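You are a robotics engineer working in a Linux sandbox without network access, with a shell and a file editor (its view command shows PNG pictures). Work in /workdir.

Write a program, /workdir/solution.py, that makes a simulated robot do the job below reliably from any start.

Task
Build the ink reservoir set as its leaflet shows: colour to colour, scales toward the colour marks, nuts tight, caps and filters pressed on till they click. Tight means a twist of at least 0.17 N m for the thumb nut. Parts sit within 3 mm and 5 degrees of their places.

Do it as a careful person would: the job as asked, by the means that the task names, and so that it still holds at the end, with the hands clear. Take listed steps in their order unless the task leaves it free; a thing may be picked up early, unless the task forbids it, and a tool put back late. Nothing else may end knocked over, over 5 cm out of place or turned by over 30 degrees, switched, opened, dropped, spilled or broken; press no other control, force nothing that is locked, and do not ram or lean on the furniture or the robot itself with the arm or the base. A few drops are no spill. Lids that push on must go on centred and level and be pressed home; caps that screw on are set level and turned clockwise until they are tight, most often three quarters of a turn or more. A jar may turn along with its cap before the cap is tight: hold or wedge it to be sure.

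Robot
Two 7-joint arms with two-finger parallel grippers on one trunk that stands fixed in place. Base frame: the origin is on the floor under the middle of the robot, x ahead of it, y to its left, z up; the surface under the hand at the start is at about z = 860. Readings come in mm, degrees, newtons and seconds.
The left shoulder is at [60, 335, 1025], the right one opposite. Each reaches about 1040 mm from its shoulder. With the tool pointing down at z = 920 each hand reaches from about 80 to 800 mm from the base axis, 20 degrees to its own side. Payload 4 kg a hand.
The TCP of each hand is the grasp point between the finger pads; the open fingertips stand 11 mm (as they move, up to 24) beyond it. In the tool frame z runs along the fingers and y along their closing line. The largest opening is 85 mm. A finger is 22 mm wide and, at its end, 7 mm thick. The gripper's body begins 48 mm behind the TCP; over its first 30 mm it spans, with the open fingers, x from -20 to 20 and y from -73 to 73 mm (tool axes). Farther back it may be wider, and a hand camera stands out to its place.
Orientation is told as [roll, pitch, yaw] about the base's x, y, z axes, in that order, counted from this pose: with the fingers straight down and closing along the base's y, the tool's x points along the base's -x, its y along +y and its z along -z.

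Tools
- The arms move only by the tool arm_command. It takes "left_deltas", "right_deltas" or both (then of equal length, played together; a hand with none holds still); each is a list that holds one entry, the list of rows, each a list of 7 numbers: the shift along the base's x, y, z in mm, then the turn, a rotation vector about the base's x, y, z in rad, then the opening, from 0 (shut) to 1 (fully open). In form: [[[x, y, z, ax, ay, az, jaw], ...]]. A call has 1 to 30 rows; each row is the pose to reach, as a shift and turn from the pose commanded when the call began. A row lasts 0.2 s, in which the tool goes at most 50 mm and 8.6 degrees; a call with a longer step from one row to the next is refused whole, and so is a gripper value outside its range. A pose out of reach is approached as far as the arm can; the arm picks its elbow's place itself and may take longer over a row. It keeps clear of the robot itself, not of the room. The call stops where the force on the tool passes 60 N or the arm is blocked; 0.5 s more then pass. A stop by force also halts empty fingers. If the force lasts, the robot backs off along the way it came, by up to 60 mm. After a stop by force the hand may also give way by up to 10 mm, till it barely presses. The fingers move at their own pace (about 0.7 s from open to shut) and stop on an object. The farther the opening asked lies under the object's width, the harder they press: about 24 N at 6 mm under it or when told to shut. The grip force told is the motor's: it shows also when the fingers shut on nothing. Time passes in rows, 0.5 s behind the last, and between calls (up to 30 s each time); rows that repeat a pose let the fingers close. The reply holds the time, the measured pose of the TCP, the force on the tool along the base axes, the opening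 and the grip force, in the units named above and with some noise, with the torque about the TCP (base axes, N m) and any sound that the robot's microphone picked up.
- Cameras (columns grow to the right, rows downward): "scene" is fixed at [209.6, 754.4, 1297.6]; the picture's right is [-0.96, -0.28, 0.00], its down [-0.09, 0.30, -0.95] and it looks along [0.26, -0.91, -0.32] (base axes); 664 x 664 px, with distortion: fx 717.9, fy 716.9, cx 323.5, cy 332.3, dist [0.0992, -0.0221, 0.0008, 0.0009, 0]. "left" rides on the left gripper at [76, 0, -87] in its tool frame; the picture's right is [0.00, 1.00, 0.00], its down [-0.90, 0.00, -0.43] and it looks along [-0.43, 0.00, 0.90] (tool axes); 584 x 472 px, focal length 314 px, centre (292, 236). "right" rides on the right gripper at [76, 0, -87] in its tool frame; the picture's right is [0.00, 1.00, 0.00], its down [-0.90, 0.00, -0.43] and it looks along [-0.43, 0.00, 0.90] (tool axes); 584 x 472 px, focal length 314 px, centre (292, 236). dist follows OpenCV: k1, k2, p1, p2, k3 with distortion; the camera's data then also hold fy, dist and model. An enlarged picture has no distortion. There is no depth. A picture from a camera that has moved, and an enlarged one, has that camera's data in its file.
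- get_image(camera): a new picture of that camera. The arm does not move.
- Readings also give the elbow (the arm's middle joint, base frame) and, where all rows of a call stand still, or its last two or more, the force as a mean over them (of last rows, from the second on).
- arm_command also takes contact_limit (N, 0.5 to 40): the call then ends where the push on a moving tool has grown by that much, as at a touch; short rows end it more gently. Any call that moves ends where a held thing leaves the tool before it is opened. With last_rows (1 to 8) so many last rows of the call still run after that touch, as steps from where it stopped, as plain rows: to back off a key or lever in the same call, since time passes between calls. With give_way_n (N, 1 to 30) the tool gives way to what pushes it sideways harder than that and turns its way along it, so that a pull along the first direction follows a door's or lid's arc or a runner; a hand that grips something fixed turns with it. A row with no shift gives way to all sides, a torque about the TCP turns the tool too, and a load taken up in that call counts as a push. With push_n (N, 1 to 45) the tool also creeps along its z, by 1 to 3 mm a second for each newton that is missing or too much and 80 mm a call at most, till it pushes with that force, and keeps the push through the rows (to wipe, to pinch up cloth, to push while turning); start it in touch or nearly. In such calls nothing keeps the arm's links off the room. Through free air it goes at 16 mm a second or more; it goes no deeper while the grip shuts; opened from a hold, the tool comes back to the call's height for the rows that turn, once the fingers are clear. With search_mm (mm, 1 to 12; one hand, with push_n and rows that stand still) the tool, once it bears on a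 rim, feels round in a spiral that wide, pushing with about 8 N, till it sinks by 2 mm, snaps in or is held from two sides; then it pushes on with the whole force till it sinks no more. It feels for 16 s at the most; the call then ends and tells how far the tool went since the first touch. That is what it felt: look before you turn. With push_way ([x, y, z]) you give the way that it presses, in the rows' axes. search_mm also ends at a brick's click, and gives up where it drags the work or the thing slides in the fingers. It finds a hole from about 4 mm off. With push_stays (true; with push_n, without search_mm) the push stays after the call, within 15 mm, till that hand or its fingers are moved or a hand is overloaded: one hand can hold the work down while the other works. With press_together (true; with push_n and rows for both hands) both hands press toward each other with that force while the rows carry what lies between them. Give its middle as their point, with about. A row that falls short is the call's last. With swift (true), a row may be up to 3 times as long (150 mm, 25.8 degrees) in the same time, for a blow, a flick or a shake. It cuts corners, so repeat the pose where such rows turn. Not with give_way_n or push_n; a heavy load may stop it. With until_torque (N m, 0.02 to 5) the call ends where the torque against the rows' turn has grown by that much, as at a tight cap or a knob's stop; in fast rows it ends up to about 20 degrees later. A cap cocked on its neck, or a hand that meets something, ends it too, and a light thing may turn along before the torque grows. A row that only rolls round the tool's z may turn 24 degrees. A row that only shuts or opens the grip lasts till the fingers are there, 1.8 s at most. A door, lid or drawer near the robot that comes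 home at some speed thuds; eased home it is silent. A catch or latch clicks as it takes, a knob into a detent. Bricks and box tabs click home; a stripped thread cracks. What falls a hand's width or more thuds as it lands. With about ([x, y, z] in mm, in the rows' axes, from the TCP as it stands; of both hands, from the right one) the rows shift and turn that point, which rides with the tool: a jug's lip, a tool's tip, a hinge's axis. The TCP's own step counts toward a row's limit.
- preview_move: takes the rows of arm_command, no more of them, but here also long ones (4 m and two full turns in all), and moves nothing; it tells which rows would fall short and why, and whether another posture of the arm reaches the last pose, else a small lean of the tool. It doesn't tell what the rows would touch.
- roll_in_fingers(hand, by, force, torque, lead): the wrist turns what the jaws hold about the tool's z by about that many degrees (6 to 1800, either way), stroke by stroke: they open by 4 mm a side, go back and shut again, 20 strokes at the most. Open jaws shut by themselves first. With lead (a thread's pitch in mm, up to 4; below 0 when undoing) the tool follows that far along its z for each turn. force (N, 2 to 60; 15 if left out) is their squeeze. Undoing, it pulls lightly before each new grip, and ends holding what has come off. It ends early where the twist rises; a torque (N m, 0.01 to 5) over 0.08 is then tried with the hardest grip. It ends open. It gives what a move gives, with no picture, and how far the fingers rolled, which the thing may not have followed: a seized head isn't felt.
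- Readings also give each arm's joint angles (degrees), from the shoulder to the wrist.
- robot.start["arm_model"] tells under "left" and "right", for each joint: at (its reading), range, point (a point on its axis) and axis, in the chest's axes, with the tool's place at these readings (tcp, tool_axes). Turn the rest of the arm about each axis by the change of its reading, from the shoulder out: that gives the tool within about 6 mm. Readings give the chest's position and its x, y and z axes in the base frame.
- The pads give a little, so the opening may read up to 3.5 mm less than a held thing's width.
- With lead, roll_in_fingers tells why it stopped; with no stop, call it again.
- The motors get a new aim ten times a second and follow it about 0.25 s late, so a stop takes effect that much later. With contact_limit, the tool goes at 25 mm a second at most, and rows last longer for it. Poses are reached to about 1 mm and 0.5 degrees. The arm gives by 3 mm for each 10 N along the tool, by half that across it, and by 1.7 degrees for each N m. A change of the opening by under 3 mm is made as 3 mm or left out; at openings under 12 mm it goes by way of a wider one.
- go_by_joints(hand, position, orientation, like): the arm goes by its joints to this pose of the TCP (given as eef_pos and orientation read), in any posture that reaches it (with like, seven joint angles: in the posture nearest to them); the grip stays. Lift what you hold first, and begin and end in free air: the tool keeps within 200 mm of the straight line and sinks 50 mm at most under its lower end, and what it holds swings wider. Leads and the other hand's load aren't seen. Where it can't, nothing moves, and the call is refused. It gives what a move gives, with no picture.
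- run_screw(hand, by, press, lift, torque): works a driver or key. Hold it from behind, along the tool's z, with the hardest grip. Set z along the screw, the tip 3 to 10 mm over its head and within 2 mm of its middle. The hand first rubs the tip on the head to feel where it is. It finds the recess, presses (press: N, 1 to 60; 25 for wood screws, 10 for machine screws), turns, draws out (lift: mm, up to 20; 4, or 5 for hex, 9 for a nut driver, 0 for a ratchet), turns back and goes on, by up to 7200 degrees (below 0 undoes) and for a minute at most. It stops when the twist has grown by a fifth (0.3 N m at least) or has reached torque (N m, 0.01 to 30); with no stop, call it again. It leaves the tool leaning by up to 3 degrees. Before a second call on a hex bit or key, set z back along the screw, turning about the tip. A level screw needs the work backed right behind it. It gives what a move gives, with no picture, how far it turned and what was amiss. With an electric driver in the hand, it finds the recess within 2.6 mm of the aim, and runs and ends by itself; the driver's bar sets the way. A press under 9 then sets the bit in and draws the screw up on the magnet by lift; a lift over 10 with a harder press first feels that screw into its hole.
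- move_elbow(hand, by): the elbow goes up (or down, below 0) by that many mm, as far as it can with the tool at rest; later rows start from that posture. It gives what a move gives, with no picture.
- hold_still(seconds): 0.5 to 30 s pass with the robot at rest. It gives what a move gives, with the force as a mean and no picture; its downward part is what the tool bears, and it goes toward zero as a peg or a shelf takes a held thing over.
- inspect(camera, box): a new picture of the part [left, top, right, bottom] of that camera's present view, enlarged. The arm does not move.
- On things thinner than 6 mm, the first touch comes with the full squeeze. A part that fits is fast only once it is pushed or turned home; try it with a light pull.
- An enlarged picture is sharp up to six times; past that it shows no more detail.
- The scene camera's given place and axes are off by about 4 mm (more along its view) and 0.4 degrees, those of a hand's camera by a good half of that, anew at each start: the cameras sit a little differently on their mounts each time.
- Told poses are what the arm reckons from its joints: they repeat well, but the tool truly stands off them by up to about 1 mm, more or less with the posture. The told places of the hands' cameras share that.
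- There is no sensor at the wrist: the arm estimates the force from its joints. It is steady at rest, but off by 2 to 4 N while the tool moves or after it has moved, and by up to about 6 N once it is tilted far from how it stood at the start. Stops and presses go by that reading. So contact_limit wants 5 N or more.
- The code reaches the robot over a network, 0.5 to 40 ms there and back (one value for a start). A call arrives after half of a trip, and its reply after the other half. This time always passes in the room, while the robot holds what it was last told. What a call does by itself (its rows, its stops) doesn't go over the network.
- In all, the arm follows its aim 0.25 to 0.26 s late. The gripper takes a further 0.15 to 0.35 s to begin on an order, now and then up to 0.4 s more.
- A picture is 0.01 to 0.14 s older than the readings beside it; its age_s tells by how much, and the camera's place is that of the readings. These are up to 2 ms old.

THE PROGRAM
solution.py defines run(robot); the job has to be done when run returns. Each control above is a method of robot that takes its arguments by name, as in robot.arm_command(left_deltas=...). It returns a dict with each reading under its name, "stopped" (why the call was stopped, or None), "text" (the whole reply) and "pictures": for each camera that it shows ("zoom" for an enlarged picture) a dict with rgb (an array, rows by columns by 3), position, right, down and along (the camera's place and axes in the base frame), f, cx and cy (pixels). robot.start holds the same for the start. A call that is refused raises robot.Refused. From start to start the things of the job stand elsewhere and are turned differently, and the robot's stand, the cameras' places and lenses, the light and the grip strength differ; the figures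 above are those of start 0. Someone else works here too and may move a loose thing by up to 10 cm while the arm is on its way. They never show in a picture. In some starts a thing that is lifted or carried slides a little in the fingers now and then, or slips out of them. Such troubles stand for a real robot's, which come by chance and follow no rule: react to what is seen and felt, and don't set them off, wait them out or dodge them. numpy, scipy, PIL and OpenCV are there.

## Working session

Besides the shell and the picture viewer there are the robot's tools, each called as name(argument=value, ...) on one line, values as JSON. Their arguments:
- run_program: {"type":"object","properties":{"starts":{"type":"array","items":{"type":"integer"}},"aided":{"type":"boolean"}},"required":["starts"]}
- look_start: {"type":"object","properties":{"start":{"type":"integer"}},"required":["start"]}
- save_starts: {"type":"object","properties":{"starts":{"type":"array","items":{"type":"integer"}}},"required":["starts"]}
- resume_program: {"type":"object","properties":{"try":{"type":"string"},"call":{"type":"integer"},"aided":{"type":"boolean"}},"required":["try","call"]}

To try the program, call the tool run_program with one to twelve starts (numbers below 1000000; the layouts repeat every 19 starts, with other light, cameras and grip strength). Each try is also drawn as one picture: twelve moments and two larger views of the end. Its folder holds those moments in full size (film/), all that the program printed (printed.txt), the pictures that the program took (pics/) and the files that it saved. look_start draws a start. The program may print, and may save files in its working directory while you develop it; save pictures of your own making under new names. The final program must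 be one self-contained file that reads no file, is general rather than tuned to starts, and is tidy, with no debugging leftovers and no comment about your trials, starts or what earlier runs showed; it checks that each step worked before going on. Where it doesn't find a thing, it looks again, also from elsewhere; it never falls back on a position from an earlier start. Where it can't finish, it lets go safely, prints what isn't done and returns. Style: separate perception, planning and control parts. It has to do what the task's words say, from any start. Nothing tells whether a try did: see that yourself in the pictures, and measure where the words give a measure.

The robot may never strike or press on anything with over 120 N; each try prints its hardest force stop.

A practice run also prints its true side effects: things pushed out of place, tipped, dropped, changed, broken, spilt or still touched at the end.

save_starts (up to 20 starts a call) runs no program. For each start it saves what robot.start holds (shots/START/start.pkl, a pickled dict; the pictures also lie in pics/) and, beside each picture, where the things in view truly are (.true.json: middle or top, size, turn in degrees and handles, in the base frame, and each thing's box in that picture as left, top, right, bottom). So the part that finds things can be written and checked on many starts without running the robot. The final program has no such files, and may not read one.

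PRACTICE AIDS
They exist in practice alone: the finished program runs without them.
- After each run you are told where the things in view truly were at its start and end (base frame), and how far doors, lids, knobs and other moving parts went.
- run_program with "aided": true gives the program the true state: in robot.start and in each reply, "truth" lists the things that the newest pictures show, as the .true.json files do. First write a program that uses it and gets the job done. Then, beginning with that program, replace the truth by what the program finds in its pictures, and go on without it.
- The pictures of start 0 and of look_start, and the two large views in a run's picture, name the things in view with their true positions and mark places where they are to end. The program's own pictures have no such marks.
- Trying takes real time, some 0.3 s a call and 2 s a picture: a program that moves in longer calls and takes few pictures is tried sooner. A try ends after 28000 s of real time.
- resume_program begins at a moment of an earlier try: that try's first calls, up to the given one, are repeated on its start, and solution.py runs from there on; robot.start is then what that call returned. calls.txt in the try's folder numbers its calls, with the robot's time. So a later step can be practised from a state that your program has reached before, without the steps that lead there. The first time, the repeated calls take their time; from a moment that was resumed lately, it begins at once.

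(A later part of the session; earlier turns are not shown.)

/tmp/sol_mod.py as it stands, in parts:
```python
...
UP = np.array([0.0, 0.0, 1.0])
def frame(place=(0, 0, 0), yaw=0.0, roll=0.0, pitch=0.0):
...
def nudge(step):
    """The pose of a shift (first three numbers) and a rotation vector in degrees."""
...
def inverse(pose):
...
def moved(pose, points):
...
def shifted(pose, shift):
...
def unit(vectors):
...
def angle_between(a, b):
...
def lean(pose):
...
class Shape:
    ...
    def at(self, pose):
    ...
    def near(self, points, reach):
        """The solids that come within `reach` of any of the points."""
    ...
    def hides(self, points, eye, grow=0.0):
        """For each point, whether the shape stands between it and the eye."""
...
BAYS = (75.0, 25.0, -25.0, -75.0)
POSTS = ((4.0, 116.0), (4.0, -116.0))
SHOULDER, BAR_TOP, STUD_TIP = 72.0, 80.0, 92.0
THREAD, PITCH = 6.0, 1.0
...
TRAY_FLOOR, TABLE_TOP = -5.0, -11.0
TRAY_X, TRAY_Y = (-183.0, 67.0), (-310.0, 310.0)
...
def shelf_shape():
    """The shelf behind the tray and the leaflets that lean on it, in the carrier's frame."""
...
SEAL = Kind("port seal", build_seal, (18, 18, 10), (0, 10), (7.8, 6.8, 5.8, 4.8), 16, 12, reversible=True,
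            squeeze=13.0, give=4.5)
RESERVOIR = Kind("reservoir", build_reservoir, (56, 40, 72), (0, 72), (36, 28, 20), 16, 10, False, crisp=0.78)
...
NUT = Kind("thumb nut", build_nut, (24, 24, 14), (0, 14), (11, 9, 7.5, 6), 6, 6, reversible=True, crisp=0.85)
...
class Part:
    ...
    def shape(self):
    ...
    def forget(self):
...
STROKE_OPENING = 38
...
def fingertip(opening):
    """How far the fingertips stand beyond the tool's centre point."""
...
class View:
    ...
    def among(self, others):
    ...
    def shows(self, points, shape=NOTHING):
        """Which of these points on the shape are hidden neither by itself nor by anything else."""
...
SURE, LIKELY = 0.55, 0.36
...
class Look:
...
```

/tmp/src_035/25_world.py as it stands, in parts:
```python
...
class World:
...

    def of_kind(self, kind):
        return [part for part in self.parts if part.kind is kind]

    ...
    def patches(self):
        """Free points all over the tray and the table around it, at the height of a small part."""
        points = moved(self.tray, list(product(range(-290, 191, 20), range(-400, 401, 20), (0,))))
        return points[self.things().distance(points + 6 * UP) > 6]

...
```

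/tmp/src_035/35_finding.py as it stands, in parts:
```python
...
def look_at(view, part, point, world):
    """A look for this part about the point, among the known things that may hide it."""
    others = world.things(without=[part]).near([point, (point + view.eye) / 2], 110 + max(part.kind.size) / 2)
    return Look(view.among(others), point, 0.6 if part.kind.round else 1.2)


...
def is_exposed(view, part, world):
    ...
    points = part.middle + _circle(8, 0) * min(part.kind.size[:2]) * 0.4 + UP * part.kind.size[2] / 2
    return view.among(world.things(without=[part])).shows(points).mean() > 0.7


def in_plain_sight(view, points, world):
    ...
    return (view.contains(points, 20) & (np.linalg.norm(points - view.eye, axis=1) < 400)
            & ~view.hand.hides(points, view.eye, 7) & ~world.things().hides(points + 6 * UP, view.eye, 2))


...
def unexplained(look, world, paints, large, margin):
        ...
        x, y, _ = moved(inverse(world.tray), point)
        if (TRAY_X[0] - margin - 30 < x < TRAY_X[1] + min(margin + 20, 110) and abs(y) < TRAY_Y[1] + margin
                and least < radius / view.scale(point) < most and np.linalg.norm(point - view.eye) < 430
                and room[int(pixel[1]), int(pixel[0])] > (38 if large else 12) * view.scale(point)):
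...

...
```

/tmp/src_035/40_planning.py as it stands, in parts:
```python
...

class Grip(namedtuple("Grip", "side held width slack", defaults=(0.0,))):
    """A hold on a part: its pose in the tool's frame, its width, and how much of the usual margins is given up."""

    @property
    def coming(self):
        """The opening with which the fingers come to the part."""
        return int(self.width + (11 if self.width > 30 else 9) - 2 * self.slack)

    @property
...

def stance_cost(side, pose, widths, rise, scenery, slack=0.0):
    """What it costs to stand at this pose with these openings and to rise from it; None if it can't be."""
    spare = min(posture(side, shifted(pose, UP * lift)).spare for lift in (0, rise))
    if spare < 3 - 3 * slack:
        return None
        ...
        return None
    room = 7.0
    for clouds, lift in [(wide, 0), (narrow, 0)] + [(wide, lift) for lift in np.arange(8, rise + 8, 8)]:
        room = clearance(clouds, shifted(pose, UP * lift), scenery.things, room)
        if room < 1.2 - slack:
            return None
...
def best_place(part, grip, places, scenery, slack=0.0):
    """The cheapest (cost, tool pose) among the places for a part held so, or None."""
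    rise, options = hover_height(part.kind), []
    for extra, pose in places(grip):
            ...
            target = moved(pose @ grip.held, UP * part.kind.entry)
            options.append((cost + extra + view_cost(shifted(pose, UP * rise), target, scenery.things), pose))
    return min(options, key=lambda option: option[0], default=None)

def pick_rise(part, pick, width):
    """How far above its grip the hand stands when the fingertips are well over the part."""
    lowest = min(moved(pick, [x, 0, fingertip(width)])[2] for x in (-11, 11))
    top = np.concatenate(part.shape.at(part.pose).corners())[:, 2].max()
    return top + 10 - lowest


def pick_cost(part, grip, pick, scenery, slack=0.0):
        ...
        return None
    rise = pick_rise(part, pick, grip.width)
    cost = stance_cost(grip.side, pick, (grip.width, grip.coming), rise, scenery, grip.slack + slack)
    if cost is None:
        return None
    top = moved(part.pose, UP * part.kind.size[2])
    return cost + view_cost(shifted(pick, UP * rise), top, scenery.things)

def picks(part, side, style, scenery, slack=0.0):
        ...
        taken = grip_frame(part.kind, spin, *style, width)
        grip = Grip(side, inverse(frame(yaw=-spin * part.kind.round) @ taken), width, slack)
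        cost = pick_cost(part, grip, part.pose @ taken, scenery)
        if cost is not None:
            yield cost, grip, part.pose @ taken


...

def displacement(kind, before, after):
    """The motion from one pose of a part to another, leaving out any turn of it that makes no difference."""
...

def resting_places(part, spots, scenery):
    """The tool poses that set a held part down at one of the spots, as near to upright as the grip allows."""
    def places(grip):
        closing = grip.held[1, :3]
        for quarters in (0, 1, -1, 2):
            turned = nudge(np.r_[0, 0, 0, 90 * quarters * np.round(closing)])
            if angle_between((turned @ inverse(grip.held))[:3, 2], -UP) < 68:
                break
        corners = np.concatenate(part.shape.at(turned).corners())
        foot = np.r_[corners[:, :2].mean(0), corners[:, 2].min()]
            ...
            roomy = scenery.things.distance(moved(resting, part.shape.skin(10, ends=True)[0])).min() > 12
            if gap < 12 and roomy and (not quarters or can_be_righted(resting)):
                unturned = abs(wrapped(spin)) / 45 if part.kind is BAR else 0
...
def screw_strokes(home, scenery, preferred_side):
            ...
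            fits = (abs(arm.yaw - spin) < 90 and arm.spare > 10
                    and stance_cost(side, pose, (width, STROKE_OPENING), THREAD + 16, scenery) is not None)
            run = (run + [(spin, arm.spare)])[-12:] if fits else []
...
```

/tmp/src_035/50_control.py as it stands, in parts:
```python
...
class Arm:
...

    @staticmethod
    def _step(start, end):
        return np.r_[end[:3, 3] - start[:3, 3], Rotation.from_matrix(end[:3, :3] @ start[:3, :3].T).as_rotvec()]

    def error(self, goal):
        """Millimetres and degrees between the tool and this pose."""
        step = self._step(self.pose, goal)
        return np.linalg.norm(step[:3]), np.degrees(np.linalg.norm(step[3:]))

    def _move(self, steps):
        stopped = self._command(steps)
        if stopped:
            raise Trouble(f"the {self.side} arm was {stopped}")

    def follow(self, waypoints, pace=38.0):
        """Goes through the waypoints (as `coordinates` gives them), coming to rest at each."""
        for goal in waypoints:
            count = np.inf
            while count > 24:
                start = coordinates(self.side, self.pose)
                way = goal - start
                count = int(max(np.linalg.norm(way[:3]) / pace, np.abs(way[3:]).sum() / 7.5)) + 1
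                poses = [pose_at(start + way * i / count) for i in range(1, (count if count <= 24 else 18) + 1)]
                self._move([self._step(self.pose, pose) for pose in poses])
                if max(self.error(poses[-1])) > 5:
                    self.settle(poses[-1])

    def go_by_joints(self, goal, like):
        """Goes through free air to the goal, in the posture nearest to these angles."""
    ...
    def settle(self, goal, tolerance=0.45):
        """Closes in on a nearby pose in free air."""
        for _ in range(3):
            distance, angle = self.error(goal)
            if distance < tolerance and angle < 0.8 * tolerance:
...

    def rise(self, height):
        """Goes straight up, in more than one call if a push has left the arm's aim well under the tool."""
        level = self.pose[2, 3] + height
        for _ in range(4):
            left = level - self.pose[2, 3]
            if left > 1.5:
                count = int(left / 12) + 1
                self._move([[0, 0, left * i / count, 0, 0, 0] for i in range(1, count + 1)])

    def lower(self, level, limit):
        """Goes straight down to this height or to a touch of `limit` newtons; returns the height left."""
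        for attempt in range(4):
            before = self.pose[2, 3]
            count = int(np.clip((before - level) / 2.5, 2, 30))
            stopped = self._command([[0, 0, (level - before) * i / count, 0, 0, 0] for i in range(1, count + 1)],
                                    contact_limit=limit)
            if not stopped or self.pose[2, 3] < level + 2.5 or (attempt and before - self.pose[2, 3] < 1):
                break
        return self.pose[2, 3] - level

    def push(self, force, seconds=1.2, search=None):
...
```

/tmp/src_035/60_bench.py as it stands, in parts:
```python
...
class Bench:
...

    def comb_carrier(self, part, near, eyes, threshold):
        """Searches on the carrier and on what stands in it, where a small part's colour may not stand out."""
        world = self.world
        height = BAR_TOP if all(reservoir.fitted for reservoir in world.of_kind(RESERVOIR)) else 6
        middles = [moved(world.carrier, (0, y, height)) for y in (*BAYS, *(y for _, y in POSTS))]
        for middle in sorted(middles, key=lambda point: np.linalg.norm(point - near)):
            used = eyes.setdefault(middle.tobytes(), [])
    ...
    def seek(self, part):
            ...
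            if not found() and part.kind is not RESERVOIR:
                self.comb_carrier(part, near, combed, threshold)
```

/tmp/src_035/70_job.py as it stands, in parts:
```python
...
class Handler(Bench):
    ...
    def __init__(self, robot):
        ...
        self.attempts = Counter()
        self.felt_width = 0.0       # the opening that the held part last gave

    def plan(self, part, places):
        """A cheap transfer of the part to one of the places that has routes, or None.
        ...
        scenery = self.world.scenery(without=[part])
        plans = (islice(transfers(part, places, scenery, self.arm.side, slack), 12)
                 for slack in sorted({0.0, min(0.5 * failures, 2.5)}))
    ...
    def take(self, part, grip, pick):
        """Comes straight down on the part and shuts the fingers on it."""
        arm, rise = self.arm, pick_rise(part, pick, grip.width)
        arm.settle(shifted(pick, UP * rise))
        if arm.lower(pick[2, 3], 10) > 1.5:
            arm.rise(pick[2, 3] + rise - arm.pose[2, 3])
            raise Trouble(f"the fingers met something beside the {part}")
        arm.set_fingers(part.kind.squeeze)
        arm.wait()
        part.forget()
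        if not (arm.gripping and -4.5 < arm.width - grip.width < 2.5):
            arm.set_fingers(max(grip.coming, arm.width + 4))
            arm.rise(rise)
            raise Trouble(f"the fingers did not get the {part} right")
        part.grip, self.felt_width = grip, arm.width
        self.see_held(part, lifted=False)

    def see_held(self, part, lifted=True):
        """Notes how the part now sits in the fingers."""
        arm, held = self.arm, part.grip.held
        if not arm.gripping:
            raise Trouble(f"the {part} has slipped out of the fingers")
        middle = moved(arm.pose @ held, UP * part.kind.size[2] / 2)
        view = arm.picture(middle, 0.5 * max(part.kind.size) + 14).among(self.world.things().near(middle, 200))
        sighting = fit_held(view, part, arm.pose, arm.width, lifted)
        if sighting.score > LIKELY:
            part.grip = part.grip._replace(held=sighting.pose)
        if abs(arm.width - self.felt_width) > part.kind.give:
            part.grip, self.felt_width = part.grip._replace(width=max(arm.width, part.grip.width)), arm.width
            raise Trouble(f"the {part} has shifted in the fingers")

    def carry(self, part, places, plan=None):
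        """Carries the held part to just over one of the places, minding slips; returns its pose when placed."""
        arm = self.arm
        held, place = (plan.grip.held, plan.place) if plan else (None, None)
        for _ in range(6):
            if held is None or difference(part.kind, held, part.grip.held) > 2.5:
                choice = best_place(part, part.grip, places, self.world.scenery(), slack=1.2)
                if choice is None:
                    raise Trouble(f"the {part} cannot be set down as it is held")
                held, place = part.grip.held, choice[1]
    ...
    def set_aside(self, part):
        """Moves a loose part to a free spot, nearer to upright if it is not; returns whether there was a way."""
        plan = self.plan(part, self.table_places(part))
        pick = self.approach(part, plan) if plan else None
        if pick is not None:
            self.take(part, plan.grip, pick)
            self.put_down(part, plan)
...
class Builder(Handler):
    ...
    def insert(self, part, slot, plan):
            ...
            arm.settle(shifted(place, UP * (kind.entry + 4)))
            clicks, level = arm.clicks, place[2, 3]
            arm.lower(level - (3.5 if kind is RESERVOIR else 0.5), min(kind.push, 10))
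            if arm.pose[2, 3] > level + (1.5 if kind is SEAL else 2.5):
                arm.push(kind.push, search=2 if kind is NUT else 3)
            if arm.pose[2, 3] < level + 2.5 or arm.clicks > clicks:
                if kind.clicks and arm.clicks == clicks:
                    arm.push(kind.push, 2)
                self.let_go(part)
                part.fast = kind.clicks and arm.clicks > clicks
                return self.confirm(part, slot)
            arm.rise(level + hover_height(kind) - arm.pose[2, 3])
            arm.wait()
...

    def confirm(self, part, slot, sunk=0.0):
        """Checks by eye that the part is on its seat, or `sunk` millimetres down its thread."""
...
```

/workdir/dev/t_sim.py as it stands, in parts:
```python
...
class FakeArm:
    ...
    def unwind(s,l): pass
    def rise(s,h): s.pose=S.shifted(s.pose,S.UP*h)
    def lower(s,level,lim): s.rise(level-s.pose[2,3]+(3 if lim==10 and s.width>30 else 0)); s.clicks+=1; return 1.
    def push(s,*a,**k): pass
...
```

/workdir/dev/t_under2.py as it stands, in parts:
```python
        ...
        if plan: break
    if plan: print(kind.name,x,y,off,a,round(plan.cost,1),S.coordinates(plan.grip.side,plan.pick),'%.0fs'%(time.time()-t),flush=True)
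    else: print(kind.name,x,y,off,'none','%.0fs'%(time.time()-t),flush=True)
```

View /tmp/a.png

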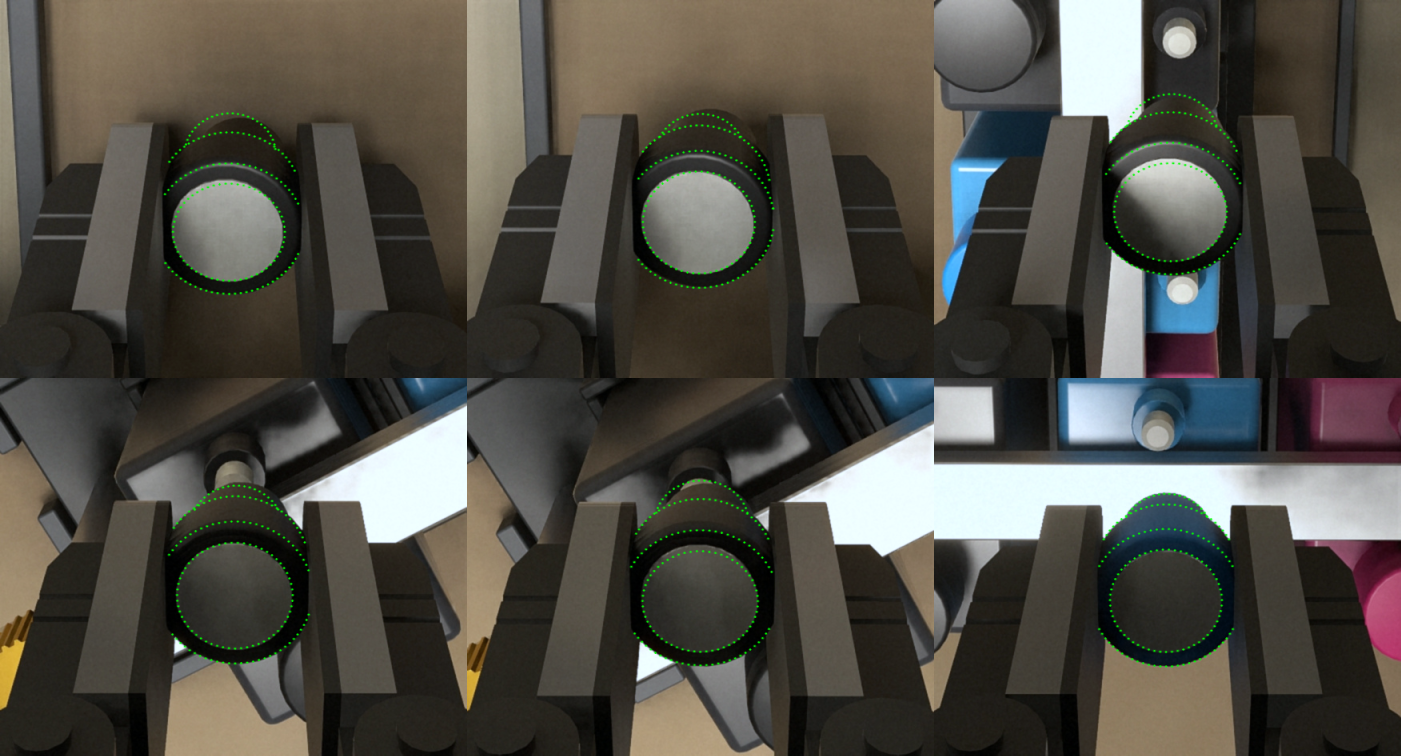

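```bash
cd /workdir && cat dev/t_held3.py; cat > dev/t_slides.py <<'E'
import sys; sys.path.insert(0,'dev')
from lib import *
S=load('40'); np.set_printoptions(precision=1,suppress=True)
for d in sorted(glob.glob('runs/03[0-4]_*/log.pkl')+glob.glob('runs/02[5-9]_*/log.pkl')):
    run='%d.%s'%(int(d[5:8]),d.split('start')[1].split('/')[0]); L=recs(run); prev=None
    for i,r in enumerate(L):
        if not r.get('truth'): continue
        held=[k for k,p in enumerate(r['parts']) if p[1]]
        if not held: prev=None; continue
        W=recworld(S,r); p=W.parts[held[0]]
        if not p.kind.round: continue
        tool=r['camera']@S.inverse(S.CAMERA_MOUNT); tool=r['tool']
        ts=[t for t in r['truth'] if t['name']==str(p)]
        if not ts: continue
        t=min(ts,key=lambda t:np.linalg.norm(t['centre']-tool[:3,3]))
        c=S.moved(S.inverse(tool),t['centre'])
        if np.linalg.norm(c)>45: continue
        if prev is not None and prev[0]==held[0] and np.linalg.norm(c-prev[1])>2.0 and r['call']-prev[2]<4:
            down=tool[:3,:3].T@-S.UP
            print(run,i,p,'slide',c-prev[1],'down',down,'tilt',prev[3],t['tilt'],'w %.1f %.1f'%(prev[4],r['width']))
        prev=(held[0],c,r['call'],t['tilt'],r['width'])
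E
python dev/t_slides.py | cut -c1-150 | tail -70
```

```text
import sys,time; sys.path.insert(0,'/workdir/dev')
from lib import *
S=load('40'); f=lambda a:np.round(a,1).tolist(); E=[]
for run in sys.argv[2:]:
  L=recs(run); held=None
  for i,r in enumerate(L):
    W=recworld(S,r); p=[p for p in W.parts if p.grip]
    if not p: held=None; continue
    if not r['args'] or 'align' in r['stack']: continue
    p=p[0]
    if sys.argv[1] not in str(p): continue
    if held is not None: p.grip=p.grip._replace(held=held)
    s=S.fit_held(recview(S,r).among(W.things().near(r['args'][0],200)),p,r['tool'],r['width'],held is not None); held=s.pose if s.score>S.LIKELY else p.grip.held
    pose=r['tool']@held; c=np.concatenate(p.shape.at(pose).corners()); m=(c.min(0)+c.max(0))/2
    ts=[t for t in r['truth'] or [] if t['name']==str(p)]
    if not ts: continue
    t=min(ts,key=lambda t:np.linalg.norm(m-t['centre'])); e=m-t['centre']; dl=abs(S.lean(pose)-t['tilt']); E.append((*e,dl))
    if s.score<.55 or np.abs(e).max()>3 or dl>3: print(run,i,p,'%.2f'%s.score,f(held[:3,3]),f(e),round(S.lean(pose),1),t['tilt'],flush=True)
print(len(E),np.median(np.abs(E),0).round(2))
25.10 66 port seal slide [-1.8 -0.3  4.2] down [ 0. -0.  1.] tilt 1 0 w 16.0 16.0
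25.13 72 port seal slide [-0.4  0.8  1.9] down [0. 0. 1.] tilt 0 0 w 15.9 15.9
25.13 194 blue filler cap slide [-0.3 -0.6 -3.4] down [0. 0. 1.] tilt 1 1 w 20.8 20.8
25.17 245 black filler cap slide [ 1.1  1.4 -1.2] down [-0. -0.  1.] tilt 180 179 w 20.8 20.8
25.17 261 black filler cap slide [-1.9 -2.2 -0.8] down [0. 0. 1.] tilt 180 180 w 20.8 20.8
25.17 262 black filler cap slide [1.  1.9 0.3] down [-0.  0.  1.] tilt 180 180 w 20.8 20.8
25.18 185 yellow filler cap slide [-2.1  0.7  0. ] down [-0.  0.  1.] tilt 2 2 w 20.7 20.7
25.18 193 black filler cap slide [-2.   0.7 -0.8] down [-0.3 -0.   0.9] tilt 0 1 w 20.7 20.7
25.3 162 thumb nut slide [ 1.4  1.6 -0.3] down [0. 0. 1.] tilt 0 1 w 23.7 23.7
25.4 57 port seal slide [ 1.4  1.8 -0.1] down [-0.  0.  1.] tilt 1 1 w 16.0 16.0
28.17 105 port seal slide [-2.2 -0.6  0.1] down [ 0. -0.  1.] tilt 0 0 w 16.4 16.4
30.10 66 port seal slide [-1.4 -1.2 -0.9] down [0. 0. 1.] tilt 1 1 w 16.0 16.0
31.16 90 port seal slide [ 1.5 -1.  -1. ] down [-0. -0.  1.] tilt 1 1 w 15.3 15.3
33.22 193 black filler cap slide [  5.2  -0.3 -47.3] down [ 0. -0.  1.] tilt 0 2 w 20.9 18.0
33.28 116 pink filler cap slide [-3.4  1.  -1. ] down [-0.2 -0.   1. ] tilt 0 0 w 20.7 20.7
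33.29 203 black vent filter slide [ 1.9 -0.8  1.3] down [-0.2  0.   1. ] tilt 1 0 w 17.6 17.6
34.27 67 port seal slide [ 0.3 -0.4  2. ] down [0. 0. 1.] tilt 0 1 w 17.6 14.4
34.27 94 port seal slide [-0.2 -2.4 -0.8] down [0. 0. 1.] tilt 1 1 w 14.8 14.8
34.29 177 port seal slide [-1.1 -0.1  1.7] down [-0.9 -0.   0.4] tilt 0 10 w 14.8 14.8
34.29 178 port seal slide [ 1.6 -0.3 -1.8] down [-0.8 -0.   0.6] tilt 10 0 w 14.8 14.8
34.29 300 black vent filter slide [ 2.  -0.2  1.3] down [-0.2 -0.   1. ] tilt 0 1 w 17.6 17.6
```

```bash
cd /workdir && python - <<'E'
import glob,re,numpy as np
for kind in ('vent filter','filler cap','port seal','thumb nut'):
  out=[]
  for f in sorted(glob.glob('/workdir/runs/03[45]*/log.txt')):
    L=open(f).read().splitlines()
    for i,l in enumerate(L):
        if not re.search(r'align .*'+kind,l): continue
        j=i+1; s=''; level=None
        while j<len(L) and not re.search('see_seated|fit_held|PRINT',L[j]):
            m=re.search(r'lower ([\d.]+) \S+ -> (\S+)',L[j])
            if m: level=float(m.group(1))+.5; s+='%.1f'%(float(m.group(2))-.5)
            m=re.search(r'push (\d+)( 2)? -> None at\[\S+ \S+ ([\d.]+)',L[j])
            if m: s+=('p' if m.group(2) else 's')+'%.1f'%(float(m.group(3))-level)
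            if 'snap' in L[j]: s+='!'
            j+=1
        out.append(s)
  print(kind,' '.join(sorted(out)))
dr=[]
for f in sorted(glob.glob('/workdir/runs/035*/log.txt')):
    first=None
    for l in open(f):
        if 'lower' in l and 'align' not in l and first is not None and False: pass
        if re.search('> advance|> set_aside|see_seated',l): 
            if first is not None: dr.append((round(mx,1),name))
            first=None
        m=re.search(r'fit_held (.*?) -> S([\d.]+) \[(.*?)\]',l)
        if m and float(m.group(2))>.36:
            v=np.array(eval(m.group(3)))
            if first is None: first=v; mx=0; name=m.group(1)
            mx=max(mx,np.linalg.norm(v-first))
d=[x for x in dr if 'reservoir' not in x[1] and 'bar' not in x[1]]
print(len(d),[(float(a),b) for a,b in sorted(d)[-16:]])
E
```

```text
vent filter !0.3 !1.3 !2.5 0.2!p-1.4 0.3!p-0.8 0.3!p-1.4 0.4!p-1.0 0.4!p-1.6 0.5!p-0.8 0.5!p-0.8 0.7!p-0.8 0.9!p-0.5 0.9!p-0.6 0.9!p-0.7 1.2!p-0.1 1.2!p-0.2 1.4!p0.2 1.4!p0.4 1.4p0.9 1.6!p0.2 1.7!p0.3 1.9!p0.5 1.9!p0.7 1.9!p0.7 1.9!p0.7 2.0!p0.1 2.2!p1.0 2.2!p1.1 2.4!p1.1 2.4!p1.1 2.4!p1.5 2.5s2.3p1.9 2.6s2.5 2.6s2.5 2.6s2.6 2.9s3.1 3.0!s0.5 3.1s2.9 4.0!s3.1 4.1s4.1 4.7s4.8 5.1!s-1.8 6.3!s-1.8 6.6!s-1.0 7.0!s-0.2 8.0!s1.2 8.3!s1.2
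filler cap !-1.1 -0.1!p-1.0 0.0!p-1.2 0.2!p-1.0 0.2!p-1.2 0.3!p-0.9 0.5!p-1.1 0.7!p-0.6 0.7!p-1.4 0.8!p-0.2 0.9!p-0.4 0.9!p-0.5 0.9!p-0.6 1.0!p-0.5 1.1!p-0.1 1.1!p-0.3 1.1!p-0.4 1.1!p-0.7 1.2!p0.0 1.3!p-0.3 1.3!p-0.3 1.3!p-1.2 1.4!p-0.2 1.4!p-0.2 1.4!p0.0 1.4!p0.2 1.5!p-0.1 1.5!p0.2 1.5!p0.2 1.6!p-0.7 1.6!p0.5 1.6!p0.7 1.7!p0.0 1.7!p0.1 1.9!p0.4 1.9!p0.6 2.0!p0.8 2.0!p0.9 2.3!p1.1 2.4!p1.4 2.5!p1.0 7.8!s-0.4 9.3!s0.3
port seal -0.1 -0.1 -0.1 -0.1 -0.2 -0.3 -0.3 -0.4 -0.4 -0.4 -0.4 -0.4 -0.4 -0.5 -0.5 -0.5 -0.5 -0.6 -0.8 -0.8 -1.4 -1.5 -1.5 0.0 0.0 0.0 0.1 0.2 0.2 0.2 0.2 0.3 0.3 0.4 0.6 0.7 0.8 1.0 1.2 1.5 1.8 2.0 2.1 2.2s-0.5 4.1s-2.5 4.5s-0.8 5.3s-2.5 5.4s-2.3 5.8s-3.1 6.3s-2.8
thumb nut -0.1 -0.1 -0.4 -0.5 -0.8 0.0 0.1 0.1 0.3 0.3 0.3 0.3 0.5 0.5 0.5 0.5 0.5 0.6 0.7 0.9 1.0 1.1
84 [(1.1, 'black vent filter'), (1.1, 'blue filler cap'), (1.1, 'thumb nut'), (1.2, 'port seal'), (1.2, 'port seal'), (1.3, 'blue filler cap'), (1.3, 'thumb nut'), (1.3, 'yellow filler cap'), (1.5, 'yellow vent filter'), (1.6, 'thumb nut'), (1.6, 'yellow vent filter'), (1.7, 'pink filler cap'), (1.7, 'thumb nut'), (2.9, 'blue vent filter'), (3.8, 'black vent filter'), (4.7, 'port seal')]
```

```bash
cd /workdir && cat dev/ed.py && python - <<'E'
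import sys; sys.path.insert(0,'dev')
from ed import sub
# ---- world / perception: the shelf hides things; the search reaches under it
sub('25_world.py','''    def of_kind(self, kind):''','''    @property
    def shelf(self):
        return shelf_shape().at(self.tray)

    def of_kind(self, kind):''')
sub('25_world.py','range(-290, 191, 20)','range(-285, 196, 20)')
sub('35_finding.py','''    others = world.things(without=[part]).near([point, (point + view.eye) / 2], 110 + max(part.kind.size) / 2)
''','''    others = world.things(without=[part]) + world.shelf
    others = others.near([point, (point + view.eye) / 2], 110 + max(part.kind.size) / 2)
''')
sub('35_finding.py','''    return view.among(world.things(without=[part])).shows(points).mean() > 0.7''','''    return view.among(world.things(without=[part]) + world.shelf).shows(points).mean() > 0.7''')
sub('35_finding.py','''& ~world.things().hides(points + 6 * UP, view.eye, 2))''','''& ~(world.things() + world.shelf).hides(points + 6 * UP, view.eye, 2))''')
sub('35_finding.py','''        if (TRAY_X[0] - margin - 30 < x < TRAY_X[1] + min(margin + 20, 110) and abs(y) < TRAY_Y[1] + margin
''','''        if (TRAY_X[0] - margin - 30 < x < TRAY_X[1] + min(margin + 20, 140) and abs(y) < TRAY_Y[1] + margin
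                and not world.shelf.hides(point[None], view.eye)[0]
''')
sub('60_bench.py','''    def comb_carrier(self, part, near, eyes, threshold):
        """Searches on the carrier and on what stands in it, where a small part's colour may not stand out."""
        world = self.world
        height = BAR_TOP if all(reservoir.fitted for reservoir in world.of_kind(RESERVOIR)) else 6
        middles = [moved(world.carrier, (0, y, height)) for y in (*BAYS, *(y for _, y in POSTS))]
''','''    def comb(self, part, near, eyes, threshold):
        """Searches on the set and in the shelf's shadow, where a small part's colour may not stand out."""
        world = self.world
        height = BAR_TOP if all(reservoir.fitted for reservoir in world.of_kind(RESERVOIR)) else 6
        middles = [moved(world.carrier, (0, y, height)) for y in (*BAYS, *(y for _, y in POSTS))]
        shadow = moved(world.tray, [(180, y, TABLE_TOP + 7) for y in range(-400, 401, 50)])
        middles += [middle for middle in shadow if np.linalg.norm(middle - near) < 130]
''')
sub('60_bench.py','self.comb_carrier(','self.comb(')
# ---- planning
sub('40_planning.py','''class Grip(namedtuple("Grip", "side held width slack", defaults=(0.0,))):
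    """A hold on a part: its pose in the tool's frame, its width, and how much of the usual margins is given up."""
''','''class Grip(namedtuple("Grip", "side held width slack endwise rough", defaults=(0.0, False, False))):
    """A hold on a part: its pose in the tool's frame, its width, and how much of the usual margins is given up.

    To an `endwise` grip the hand comes along its fingers, not from above. In a `rough` one the part may turn.
    """
''')
sub('40_planning.py','''def stance_cost(side, pose, widths, rise, scenery, slack=0.0):
    """What it costs to stand at this pose with these openings and to rise from it; None if it can't be."""
    spare = min(posture(side, shifted(pose, UP * lift)).spare for lift in (0, rise))
''','''def stance_cost(side, pose, widths, way_out, scenery, slack=0.0):
    """What it costs to stand at this pose with these openings and to leave by this shift; None if it can't be."""
    spare = min(posture(side, pose).spare, posture(side, shifted(pose, way_out)).spare)
''')
sub('40_planning.py','''    room = 7.0
    for clouds, lift in [(wide, 0), (narrow, 0)] + [(wide, lift) for lift in np.arange(8, rise + 8, 8)]:
        room = clearance(clouds, shifted(pose, UP * lift), scenery.things, room)
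''','''    room, lengths = 7.0, np.arange(8, np.linalg.norm(way_out) + 8, 8)
    for clouds, length in [(wide, 0), (narrow, 0)] + [(wide, length) for length in lengths]:
        room = clearance(clouds, shifted(pose, unit(way_out) * length), scenery.things, room)
''')
sub('40_planning.py','''    rise, options = hover_height(part.kind), []''','''    rise, options = UP * hover_height(part.kind), []''')
sub('40_planning.py','''view_cost(shifted(pose, UP * rise), target, scenery.things), pose))''','''view_cost(shifted(pose, rise), target, scenery.things), pose))''')
sub('40_planning.py','''def pick_rise(part, pick, width):
    """How far above its grip the hand stands when the fingertips are well over the part."""
    lowest = min(moved(pick, [x, 0, fingertip(width)])[2] for x in (-11, 11))
    top = np.concatenate(part.shape.at(part.pose).corners())[:, 2].max()
    return top + 10 - lowest
''','''def clearing(part, grip, pose):
    """The shift that takes the hand from its grip at this pose to where the fingertips are well clear of the part."""
    way = -pose[:3, 2] if grip.endwise else UP
    tips = moved(pose, [(x, 0, fingertip(grip.width)) for x in (-11, 11)])
    corners = np.concatenate(part.shape.at(part.pose).corners())
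    return way * ((corners @ way).max() + 10 - (tips @ way).min())
''')
sub('40_planning.py','''    rise = pick_rise(part, pick, grip.width)
    cost = stance_cost(grip.side, pick, (grip.width, grip.coming), rise, scenery, grip.slack + slack)
''','''    way_out = clearing(part, grip, pick)
    cost = stance_cost(grip.side, pick, (grip.width, grip.coming), way_out, scenery, grip.slack + slack)
''')
sub('40_planning.py','''    return cost + view_cost(shifted(pick, UP * rise), top, scenery.things)''','''    return cost + view_cost(shifted(pick, way_out), top, scenery.things)''')
sub('40_planning.py','''        grip = Grip(side, inverse(frame(yaw=-spin * part.kind.round) @ taken), width, slack)
        cost = pick_cost(part, grip, part.pose @ taken, scenery)
        if cost is not None:
            yield cost, grip, part.pose @ taken
''','''        held, pick = inverse(frame(yaw=-spin * part.kind.round) @ taken), part.pose @ taken
        grip = Grip(side, held, width, slack, endwise=scenery.things.hides(pick[None, :3, 3], pick[:3, 3] + 300 * UP, 25)[0])
        cost = pick_cost(part, grip, pick, scenery)
        if cost is not None:
            yield cost, grip, pick
''')
sub('40_planning.py','(width, STROKE_OPENING), THREAD + 16, scenery)','(width, STROKE_OPENING), UP * (THREAD + 16), scenery)')
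E
grep -n "pick_rise" src/*.py dev/*.py | cut -c1-140
```

```text
def sub(f,a,b,n=1):
    s=open('/workdir/src/'+f).read(); assert s.count(a)>=1,(f,a); assert n==0 or s.count(a)==n,(f,a,s.count(a)); open('/workdir/src/'+f,'w').write(s.replace(a,b))
src/70_job.py:24:            over_pick = shifted(plan.pick, UP * pick_rise(part, plan.pick, grip.width))
src/70_job.py:36:        over = shifted(plan.pick, UP * pick_rise(part, plan.pick, grip.width))
src/70_job.py:59:        arm, rise = self.arm, pick_rise(part, pick, grip.width)
src/70_job.py:118:        arm.rise(pick_rise(part, arm.pose, grip.width))
dev/t_under.py:11:        over=S.shifted(plan.pick,S.UP*S.pick_rise(p,plan.pick,plan.grip.width))
dev/t_under3.py:10:    rise=S.pick_rise(p,pick,21); cl=S.hand_clouds(30)
dev/t_why.py:10:            rise=S.pick_rise(part,pick,width)
```

```bash
cd /workdir && python - <<'E'
import sys; sys.path.insert(0,'dev')
from ed import sub
sub('40_planning.py','''        grip = Grip(side, held, width, slack, endwise=scenery.things.hides(pick[None, :3, 3], pick[:3, 3] + 300 * UP, 25)[0])
        cost = pick_cost(part, grip, pick, scenery)
        if cost is not None:
            yield cost, grip, pick
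''','''        for endwise in (False, True) if angle_between(pick[:3, 2], -UP) > 30 else (False,):
            grip = Grip(side, held, width, slack, endwise)
            cost = pick_cost(part, grip, pick, scenery)
            if cost is not None:
                yield cost + endwise, grip, pick
                break
''')
sub('40_planning.py','''def displacement(kind, before, after):''','''def rough_transfers(part, places, scenery, preferred_side, slack):
    """Like `transfers`, for a small part in a corner: the fingers close on it from above however it is turned."""
    corners, options = np.concatenate(part.shape.at(part.pose).corners()), []
    for side, yaw, tilt, shift, depth in product(SIDES, range(0, 360, 15), (0, 7, -7, 18, -18), (0, -6, 6), (4, 1)):
        over_middle = tool_pose(part.middle - UP * depth, yaw, tilt)
        across = moved(inverse(over_middle), corners)[:, 1]
        width = np.ptp(across)
        pick = over_middle @ frame((shift, across.min() + width / 2, -fingertip(width)))
        grip = Grip(side, inverse(pick) @ part.pose, width, slack, rough=True)
        cost = pick_cost(part, grip, pick, scenery)
        if cost is not None:
            cost += width / 2 + abs(tilt) / 10 + abs(shift) / 4 - depth + 0.5 * (side != preferred_side)
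            options.append((cost, grip, pick))
    for cost, grip, pick in sorted(options, key=lambda option: option[0]):
        place = best_place(part, grip, places, scenery)
        if place:
            yield Transfer(cost + place[0], grip, pick, place[1])


def displacement(kind, before, after):''')
sub('40_planning.py','''def resting_places(part, spots, scenery):
    """The tool poses that set a held part down at one of the spots, as near to upright as the grip allows."""
    def places(grip):
        closing = grip.held[1, :3]
        for quarters in (0, 1, -1, 2):
            turned = nudge(np.r_[0, 0, 0, 90 * quarters * np.round(closing)])
            if angle_between((turned @ inverse(grip.held))[:3, 2], -UP) < 68:
                break
        corners''','''def resting_turn(grip):
    """How a held part is turned when it is set down: as near to upright as the grip allows."""
    if grip.rough:
        return DOWN @ grip.held
    turns = [nudge(np.r_[0, 0, 0, angle * np.round(grip.held[1, :3])]) for angle in (0, 90, -90, 180)]
    return next((turn for turn in turns if angle_between((turn @ inverse(grip.held))[:3, 2], -UP) < 68), turns[-1])


def resting_places(part, spots, scenery):
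    """The tool poses that set a held part down at one of the spots."""
    def places(grip):
        turned = resting_turn(grip)
        corners''')
sub('40_planning.py','(not quarters or can_be_righted(resting))','(lean(resting) < 40 or can_be_righted(resting))')
# ---- control
sub('50_control.py','''    def rise(self, height):
        """Goes straight up, in more than one call if a push has left the arm's aim well under the tool."""
        level = self.pose[2, 3] + height
        for _ in range(4):
            left = level - self.pose[2, 3]
            if left > 1.5:
                count = int(left / 12) + 1
                self._move([[0, 0, left * i / count, 0, 0, 0] for i in range(1, count + 1)])

    def lower(self, level, limit):
        """Goes straight down to this height or to a touch of `limit` newtons; returns the height left."""
        for attempt in range(4):
            before = self.pose[2, 3]
            count = int(np.clip((before - level) / 2.5, 2, 30))
            stopped = self._command([[0, 0, (level - before) * i / count, 0, 0, 0] for i in range(1, count + 1)],
                                    contact_limit=limit)
            if not stopped or self.pose[2, 3] < level + 2.5 or (attempt and before - self.pose[2, 3] < 1):
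                break
        return self.pose[2, 3] - level
''','''    @staticmethod
    def _line(shift, count):
        return [np.r_[shift * i / count, 0, 0, 0] for i in range(1, count + 1)]

    def draw_back(self, shift):
        """Shifts the tool, in more than one call if a push has left the arm's aim well beyond it."""
        goal, way = self.pose[:3, 3] + shift, unit(shift)
        for _ in range(4):
            left = (goal - self.pose[:3, 3]) @ way
            if left > 1.5:
                self._move(self._line(way * left, int(left / 12) + 1))

    def rise(self, height):
        self.draw_back(UP * max(height, 0))

    def feel(self, goal, way, limit):
        """Goes along `way` as far as this point or to a touch of `limit` newtons; returns the distance left."""
        left = (goal - self.pose[:3, 3]) @ way
        for attempt in range(4):
            stopped = self._command(self._line(way * left, int(np.clip(left / 2.5, 2, 30))), contact_limit=limit)
            before, left = left, (goal - self.pose[:3, 3]) @ way
            if not stopped or left < 2.5 or (attempt and before - left < 1):
                break
        return left

    def lower(self, level, limit):
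        return self.feel(UP * level, -UP, limit)
''')
# ---- job
sub('70_job.py','''        self.felt_width = 0.0       # the opening that the held part last gave

    def plan(self, part, places):''','''        self.first_grip = None      # how the held part sat at first, and the opening that it gave

    def plan(self, part, places, ways=transfers):''')
sub('70_job.py','islice(transfers(part, places,','islice(ways(part, places,')
sub('70_job.py','shifted(plan.pick, UP * pick_rise(part, plan.pick, grip.width))','shifted(plan.pick, clearing(part, grip, plan.pick))',2)
sub('70_job.py','''        """Comes straight down on the part and shuts the fingers on it."""
        arm, rise = self.arm, pick_rise(part, pick, grip.width)
        arm.settle(shifted(pick, UP * rise))
        if arm.lower(pick[2, 3], 10) > 1.5:
            arm.rise(pick[2, 3] + rise - arm.pose[2, 3])
            raise Trouble(f"the fingers met something beside the {part}")
        arm.set_fingers(part.kind.squeeze)
        arm.wait()
        part.forget()
        if not (arm.gripping and -4.5 < arm.width - grip.width < 2.5):
            arm.set_fingers(max(grip.coming, arm.width + 4))
            arm.rise(rise)
            raise Trouble(f"the fingers did not get the {part} right")
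        part.grip, self.felt_width = grip, arm.width
        self.see_held(part, lifted=False)

    def see_held(self, part, lifted=True):
        """Notes how the part now sits in the fingers."""
        arm, held = self.arm, part.grip.held
        if not arm.gripping:
            raise Trouble(f"the {part} has slipped out of the fingers")
        middle = moved(arm.pose @ held, UP * part.kind.size[2] / 2)
        view = arm.picture(middle, 0.5 * max(part.kind.size) + 14).among(self.world.things().near(middle, 200))
        sighting = fit_held(view, part, arm.pose, arm.width, lifted)
        if sighting.score > LIKELY:
            part.grip = part.grip._replace(held=sighting.pose)
        if abs(arm.width - self.felt_width) > part.kind.give:
            part.grip, self.felt_width = part.grip._replace(width=max(arm.width, part.grip.width)), arm.width
            raise Trouble(f"the {part} has shifted in the fingers")
''','''        """Comes straight in on the part and shuts the fingers on it."""
        arm, way_out = self.arm, clearing(part, grip, pick)
        arm.settle(shifted(pick, way_out))
        left = arm.feel(pick[:3, 3], -unit(way_out), 10)
        if left > 1.5:
            arm.draw_back(way_out - left * unit(way_out))
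            raise Trouble(f"the fingers met something beside the {part}")
        arm.set_fingers(0.0 if grip.rough else part.kind.squeeze)
        arm.wait()
        part.forget()
        if not (arm.gripping and (-16 if grip.rough else -4.5) < arm.width - grip.width < 2.5):
            arm.set_fingers(max(grip.coming, arm.width + 4))
            arm.draw_back(way_out)
            raise Trouble(f"the fingers did not get the {part} right")
        part.grip = grip
        self.see_held(part, lifted=False)

    def see_held(self, part, lifted=True):
        """Notes how the part now sits in the fingers. A small one that has slid far is better taken anew."""
        arm, kind = self.arm, part.kind
        if not arm.gripping:
            raise Trouble(f"the {part} has slipped out of the fingers")
        if part.grip.rough:
            return
        middle = moved(arm.pose @ part.grip.held, UP * kind.size[2] / 2)
        view = arm.picture(middle, 0.5 * max(kind.size) + 14).among(self.world.things().near(middle, 200))
        sighting = fit_held(view, part, arm.pose, arm.width, lifted)
        if sighting.score > LIKELY:
            part.grip = part.grip._replace(held=sighting.pose)
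        now = part.grip._replace(width=arm.width)
        first = self.first_grip = self.first_grip if lifted else now
        slid = kind.round and self.attempts[part] < 4 and difference(kind, first.held, now.held) > 2.8
        if slid or abs(now.width - first.width) > kind.give:
            part.grip, self.first_grip = part.grip._replace(width=max(arm.width, part.grip.width)), now
            raise Trouble(f"the {part} has shifted in the fingers")
''')
sub('70_job.py','''        arm = self.arm
        grip = part.grip
        part.forget()
        part.pose = arm.pose @ grip.held
        arm.set_fingers(grip.leaving)
        arm.rise(pick_rise(part, arm.pose, grip.width))
''','''        arm, grip = self.arm, part.grip._replace(endwise=False)
        part.forget()
        part.pose = arm.pose @ grip.held
        self.last_seen[part] = part.middle
        arm.set_fingers(grip.leaving)
        arm.draw_back(clearing(part, grip, arm.pose))
''')
sub('70_job.py','''        plan = self.plan(part, self.table_places(part))
''','''        plan = self.plan(part, self.table_places(part))
        if plan is None and part.kind.round:
            plan = self.plan(part, self.table_places(part), rough_transfers)
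''')
sub('70_job.py','''        for _ in range(3):
            goal = self.carry(''','''        for last_try in (False, False, True):
            goal = self.carry(''')
sub('70_job.py','''            clicks, level = arm.clicks, place[2, 3]
            arm.lower(level - (3.5 if kind is RESERVOIR else 0.5), min(kind.push, 10))
            if arm.pose[2, 3] > level + (1.5 if kind is SEAL else 2.5):
                arm.push(kind.push, search=2 if kind is NUT else 3)
            if arm.pose[2, 3] < level + 2.5 or arm.clicks > clicks:
                if kind.clicks and arm.clicks == clicks:
                    arm.push(kind.push, 2)
                self.let_go(part)
                part.fast = kind.clicks and arm.clicks > clicks
                return self.confirm(part, slot)
''','''            level = place[2, 3]
            clicked = kind.clicks and self.click_on(kind, level)
            if clicked or (last_try and -2 < arm.pose[2, 3] - level < 4 if kind.clicks else self.set_on(kind, level)):
                self.let_go(part)
                part.fast = clicked
                return self.confirm(part, slot)
''')
sub('70_job.py','''    def confirm(self, part, slot, sunk=0.0):''','''    def set_on(self, kind, level):
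        """Lowers the held part, feeling round if it catches; returns whether the tool got down to this level."""
        self.arm.lower(level - (3.5 if kind is RESERVOIR else 0.5), min(kind.push, 10))
        if self.arm.pose[2, 3] > level + (1.5 if kind is SEAL else 2.5):
            self.arm.push(kind.push, search=2 if kind is NUT else 3)
        return self.arm.pose[2, 3] < level + 2.5

    def click_on(self, kind, level):
        """Lowers the held part and pushes it home, feeling round if need be; returns whether it clicked."""
        arm, clicks = self.arm, self.arm.clicks
        arm.lower(level - 0.5, 10)
        for force, search in ((kind.push, None), (kind.push, 4), (kind.push + 3, None)):
            if arm.clicks == clicks and (search or -3 < arm.pose[2, 3] - level < 4.8):
                arm.push(force, 2, search)
        return arm.clicks > clicks

    def confirm(self, part, slot, sunk=0.0):''')
E
sed -i 's/comb_carrier/comb/; s/for n in .lower push..split/for n in "lower push".split/' dev/hook.py
python - <<'E'
import re
f='/workdir/dev/t_sim.py'; s=open(f).read()
s=s.replace("    def rise(s,h):","    def draw_back(s,v): s.pose=S.shifted(s.pose,v)\n    def rise(s,h):")
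s=s.replace("s.rise(level-s.pose[2,3]+(3 if lim==10 and s.width>30 else 0))","s.rise(level-s.pose[2,3])")
open(f,'w').write(s)
f='/workdir/dev/hook.py'; s=open(f).read()
s=s.replace('"lower push".split','"feel push".split')
open(f,'w').write(s)
E
grep -n "feel push" dev/hook.py | cut -c1-60
sed -i 's/S.coordinates(plan.grip.side,plan.pick),/S.coordinates(plan.grip.side,plan.pick),plan.grip[3:],/' dev/t_under2.py
(timeout 550 python dev/t_under2.py 0 > /tmp/u0 &  timeout 550 python dev/t_under2.py 1 > /tmp/u1; wait); cat /tmp/u0 /tmp/u1
```

```text
60:for n in "feel push".split(): wrap(Arm,n,after=lambda a,r
filler cap 186 -155 (0, 0) 7 29.2 [ 773.4 -214.6  882.5 -150.    64.     0. ] (2.5, True, False) 19s
filler cap 186 0 (0, 0) 7 23.0 [ 777.1  -50.   887.9 -180.    45.     0. ] (2.5, True, False) 20s
filler cap 186 200 (0, 0) 0 17.8 [ 773.5  150.   885.4 -180.    55.     0. ] (0.0, True, False) 8s
filler cap 195 -155 (0, 0) 7 25.3 [ 781.4 -209.7  882.9 -165.    55.     0. ] (2.5, True, False) 23s
filler cap 195 0 (0, 0) none 25s
filler cap 195 200 (0, 0) 0 19.7 [ 782.5  150.   885.4 -180.    55.     0. ] (0.0, True, False) 11s
vent filter 186 -155 (0, 0) none 45s
vent filter 186 0 (0, 0) 0 22.2 [ 774.9  -50.   893.8 -180.    45.     0. ] (0.0, True, False) 17s
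vent filter 186 200 (0, 0) 0 13.9 [ 770.1  150.   884.9 -180.    55.     0. ] (0.0, True, False) 11s
vent filter 195 -155 (0, 0) 7 28.4 [ 776.4 -211.   883.5 -165.    55.     0. ] (2.5, True, False) 44s
vent filter 195 0 (0, 0) none 37s
vent filter 195 200 (0, 0) 0 15.8 [ 779.1  150.   884.9 -180.    55.     0. ] (0.0, True, False) 11s
port seal 186 -155 (0, 0) 7 22.6 [ 774.1 -209.3  884.1 -165.    55.     0. ] (2.5, True, False) 38s
port seal 186 0 (0, 0) 7 19.5 [ 773.5  -50.   884.1 -180.    55.     0. ] (2.5, True, False) 29s
port seal 186 200 (0, 0) 7 19.5 [ 773.5  150.   884.1 -180.    55.     0. ] (2.5, True, False) 27s
port seal 195 -155 (0, 0) none 36s
port seal 195 0 (0, 0) 7 21.5 [ 782.5  -50.   884.1 -180.    55.     0. ] (2.5, True, False) 53s
port seal 195 200 (0, 0) 7 21.4 [ 782.5  150.   884.1 -180.    55.     0. ] (2.5, True, False) 42s
filler cap 186 -155 (100, -50) 7 20.3 [ 874.9 -255.   887.3 -180.    45.     0. ] (2.5, True, False) 16s
filler cap 186 0 (100, -50) 7 22.7 [ 877.1 -100.   887.9 -180.    45.     0. ] (2.5, True, False) 16s
filler cap 186 200 (100, -50) 0 18.3 [ 873.5  100.   885.4 -180.    55.     0. ] (0.0, True, False) 5s
filler cap 195 -155 (100, -50) 7 25.4 [ 881.4 -259.7  882.9 -165.    55.     0. ] (2.5, True, False) 17s
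filler cap 195 0 (100, -50) none 16s
filler cap 195 200 (100, -50) 0 20.7 [ 882.5  100.   885.4 -180.    55.     0. ] (0.0, True, False) 6s
vent filter 186 -155 (100, -50) 7 16.4 [ 872.8 -255.   885.2 -180.    45.     0. ] (2.5, True, False) 21s
vent filter 186 0 (100, -50) 0 22.0 [ 874.9 -100.   893.8 -180.    45.     0. ] (0.0, True, False) 12s
vent filter 186 200 (100, -50) 0 14.1 [ 870.1  100.   884.9 -180.    55.     0. ] (0.0, True, False) 8s
vent filter 195 -155 (100, -50) none 52s
vent filter 195 0 (100, -50) none 37s
vent filter 195 200 (100, -50) 0 16.5 [ 879.1  100.   884.9 -180.    55.     0. ] (0.0, True, False) 11s
port seal 186 -155 (100, -50) 7 22.5 [ 874.1 -259.3  884.1 -165.    55.     0. ] (2.5, True, False) 32s
port seal 186 0 (100, -50) 7 20.3 [ 874.1  -95.7  884.1 -195.    55.     0. ] (2.5, True, False) 32s
port seal 186 200 (100, -50) 7 19.9 [ 873.5  100.   884.1 -180.    55.     0. ] (2.5, True, False) 34s
port seal 195 -155 (100, -50) 7 30.6 [ 880.4 -260.   881.2 -165.    64.     0. ] (2.5, True, False) 29s
port seal 195 0 (100, -50) 7 22.5 [ 882.5 -100.   884.1 -180.    55.     0. ] (2.5, True, False) 33s
port seal 195 200 (100, -50) 7 22.4 [ 882.5  100.   884.1 -180.    55.     0. ] (2.5, True, False) 35s
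```

```bash
cd /workdir && cat > dev/t_under4.py <<'E'
import sys; sys.path.insert(0,'/workdir/dev')
from t_under2 import *
kind={'f':S.FILTER,'c':S.CAP,'s':S.SEAL,'n':S.NUT}[sys.argv[1]]; x,y=float(sys.argv[2]),float(sys.argv[3]); off=(float(sys.argv[4]),-50*(sys.argv[4]!='0'))
W=built(off,kind); p=W.of_kind(kind)[0]; p.pose=W.tray@S.frame((x,y,-11),20); B=Dry(W); sc=W.scenery(without=[p])
for slack in (0,1.,2.5):
  for plan in S.islice(S.transfers(p,B.table_places(p),sc,'right',slack),6):
    g=plan.grip; over=S.shifted(plan.pick,S.clearing(p,g,plan.pick)); op=S.shifted(plan.place,S.UP*S.hover_height(kind))
    print(slack,g.side,round(plan.cost,1),S.coordinates(g.side,plan.pick),'spare %.0f %.0f'%(S.posture(g.side,plan.pick).spare,S.posture(g.side,over).spare),bool(B.route(g.side,B.arms[g.side].pose,over,g.coming)),bool(B.route(g.side,plan.pick,op,g.width,p,g.held)),flush=True)
E
(python dev/t_under4.py f 186 -155 0 > /tmp/u0 &  python dev/t_under4.py s 195 -155 0 > /tmp/u1; wait); cat /tmp/u0; echo; cat /tmp/u1
```

```text
1.0 right 20.3 [ 772.4 -209.7  889.4 -165.    55.     0. ] spare 0 0 True False
1.0 right 22.6 [ 772.4 -209.7  890.9 -165.    55.     0. ] spare 0 0 True False
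1.0 right 24.6 [ 774.1 -209.3  889.9 -165.    55.     0. ] spare 0 0 True False
1.0 right 26.3 [ 774.1 -209.3  891.9 -165.    55.     0. ] spare 1 1 True False
1.0 right 27.8 [ 774.1 -209.3  893.4 -165.    55.     0. ] spare 1 1 True False
2.5 right 15.9 [ 770.8 -210.2  884.9 -165.    55.     0. ] spare -1 -1 True False
2.5 right 16.0 [ 772.4 -209.7  884.4 -165.    55.     0. ] spare -1 -1 True False
2.5 right 17.7 [ 772.4 -209.7  887.4 -165.    55.     0. ] spare -0 -0 True False
2.5 right 18.0 [ 770.8 -210.2  886.9 -165.    55.     0. ] spare -1 -1 True False
2.5 right 18.8 [ 769.1 -210.6  884.5 -165.    55.     0. ] spare -2 -2 True False
2.5 right 19.1 [ 769.1 -210.6  882.5 -165.    55.     0. ] spare -2 -2 True False
```

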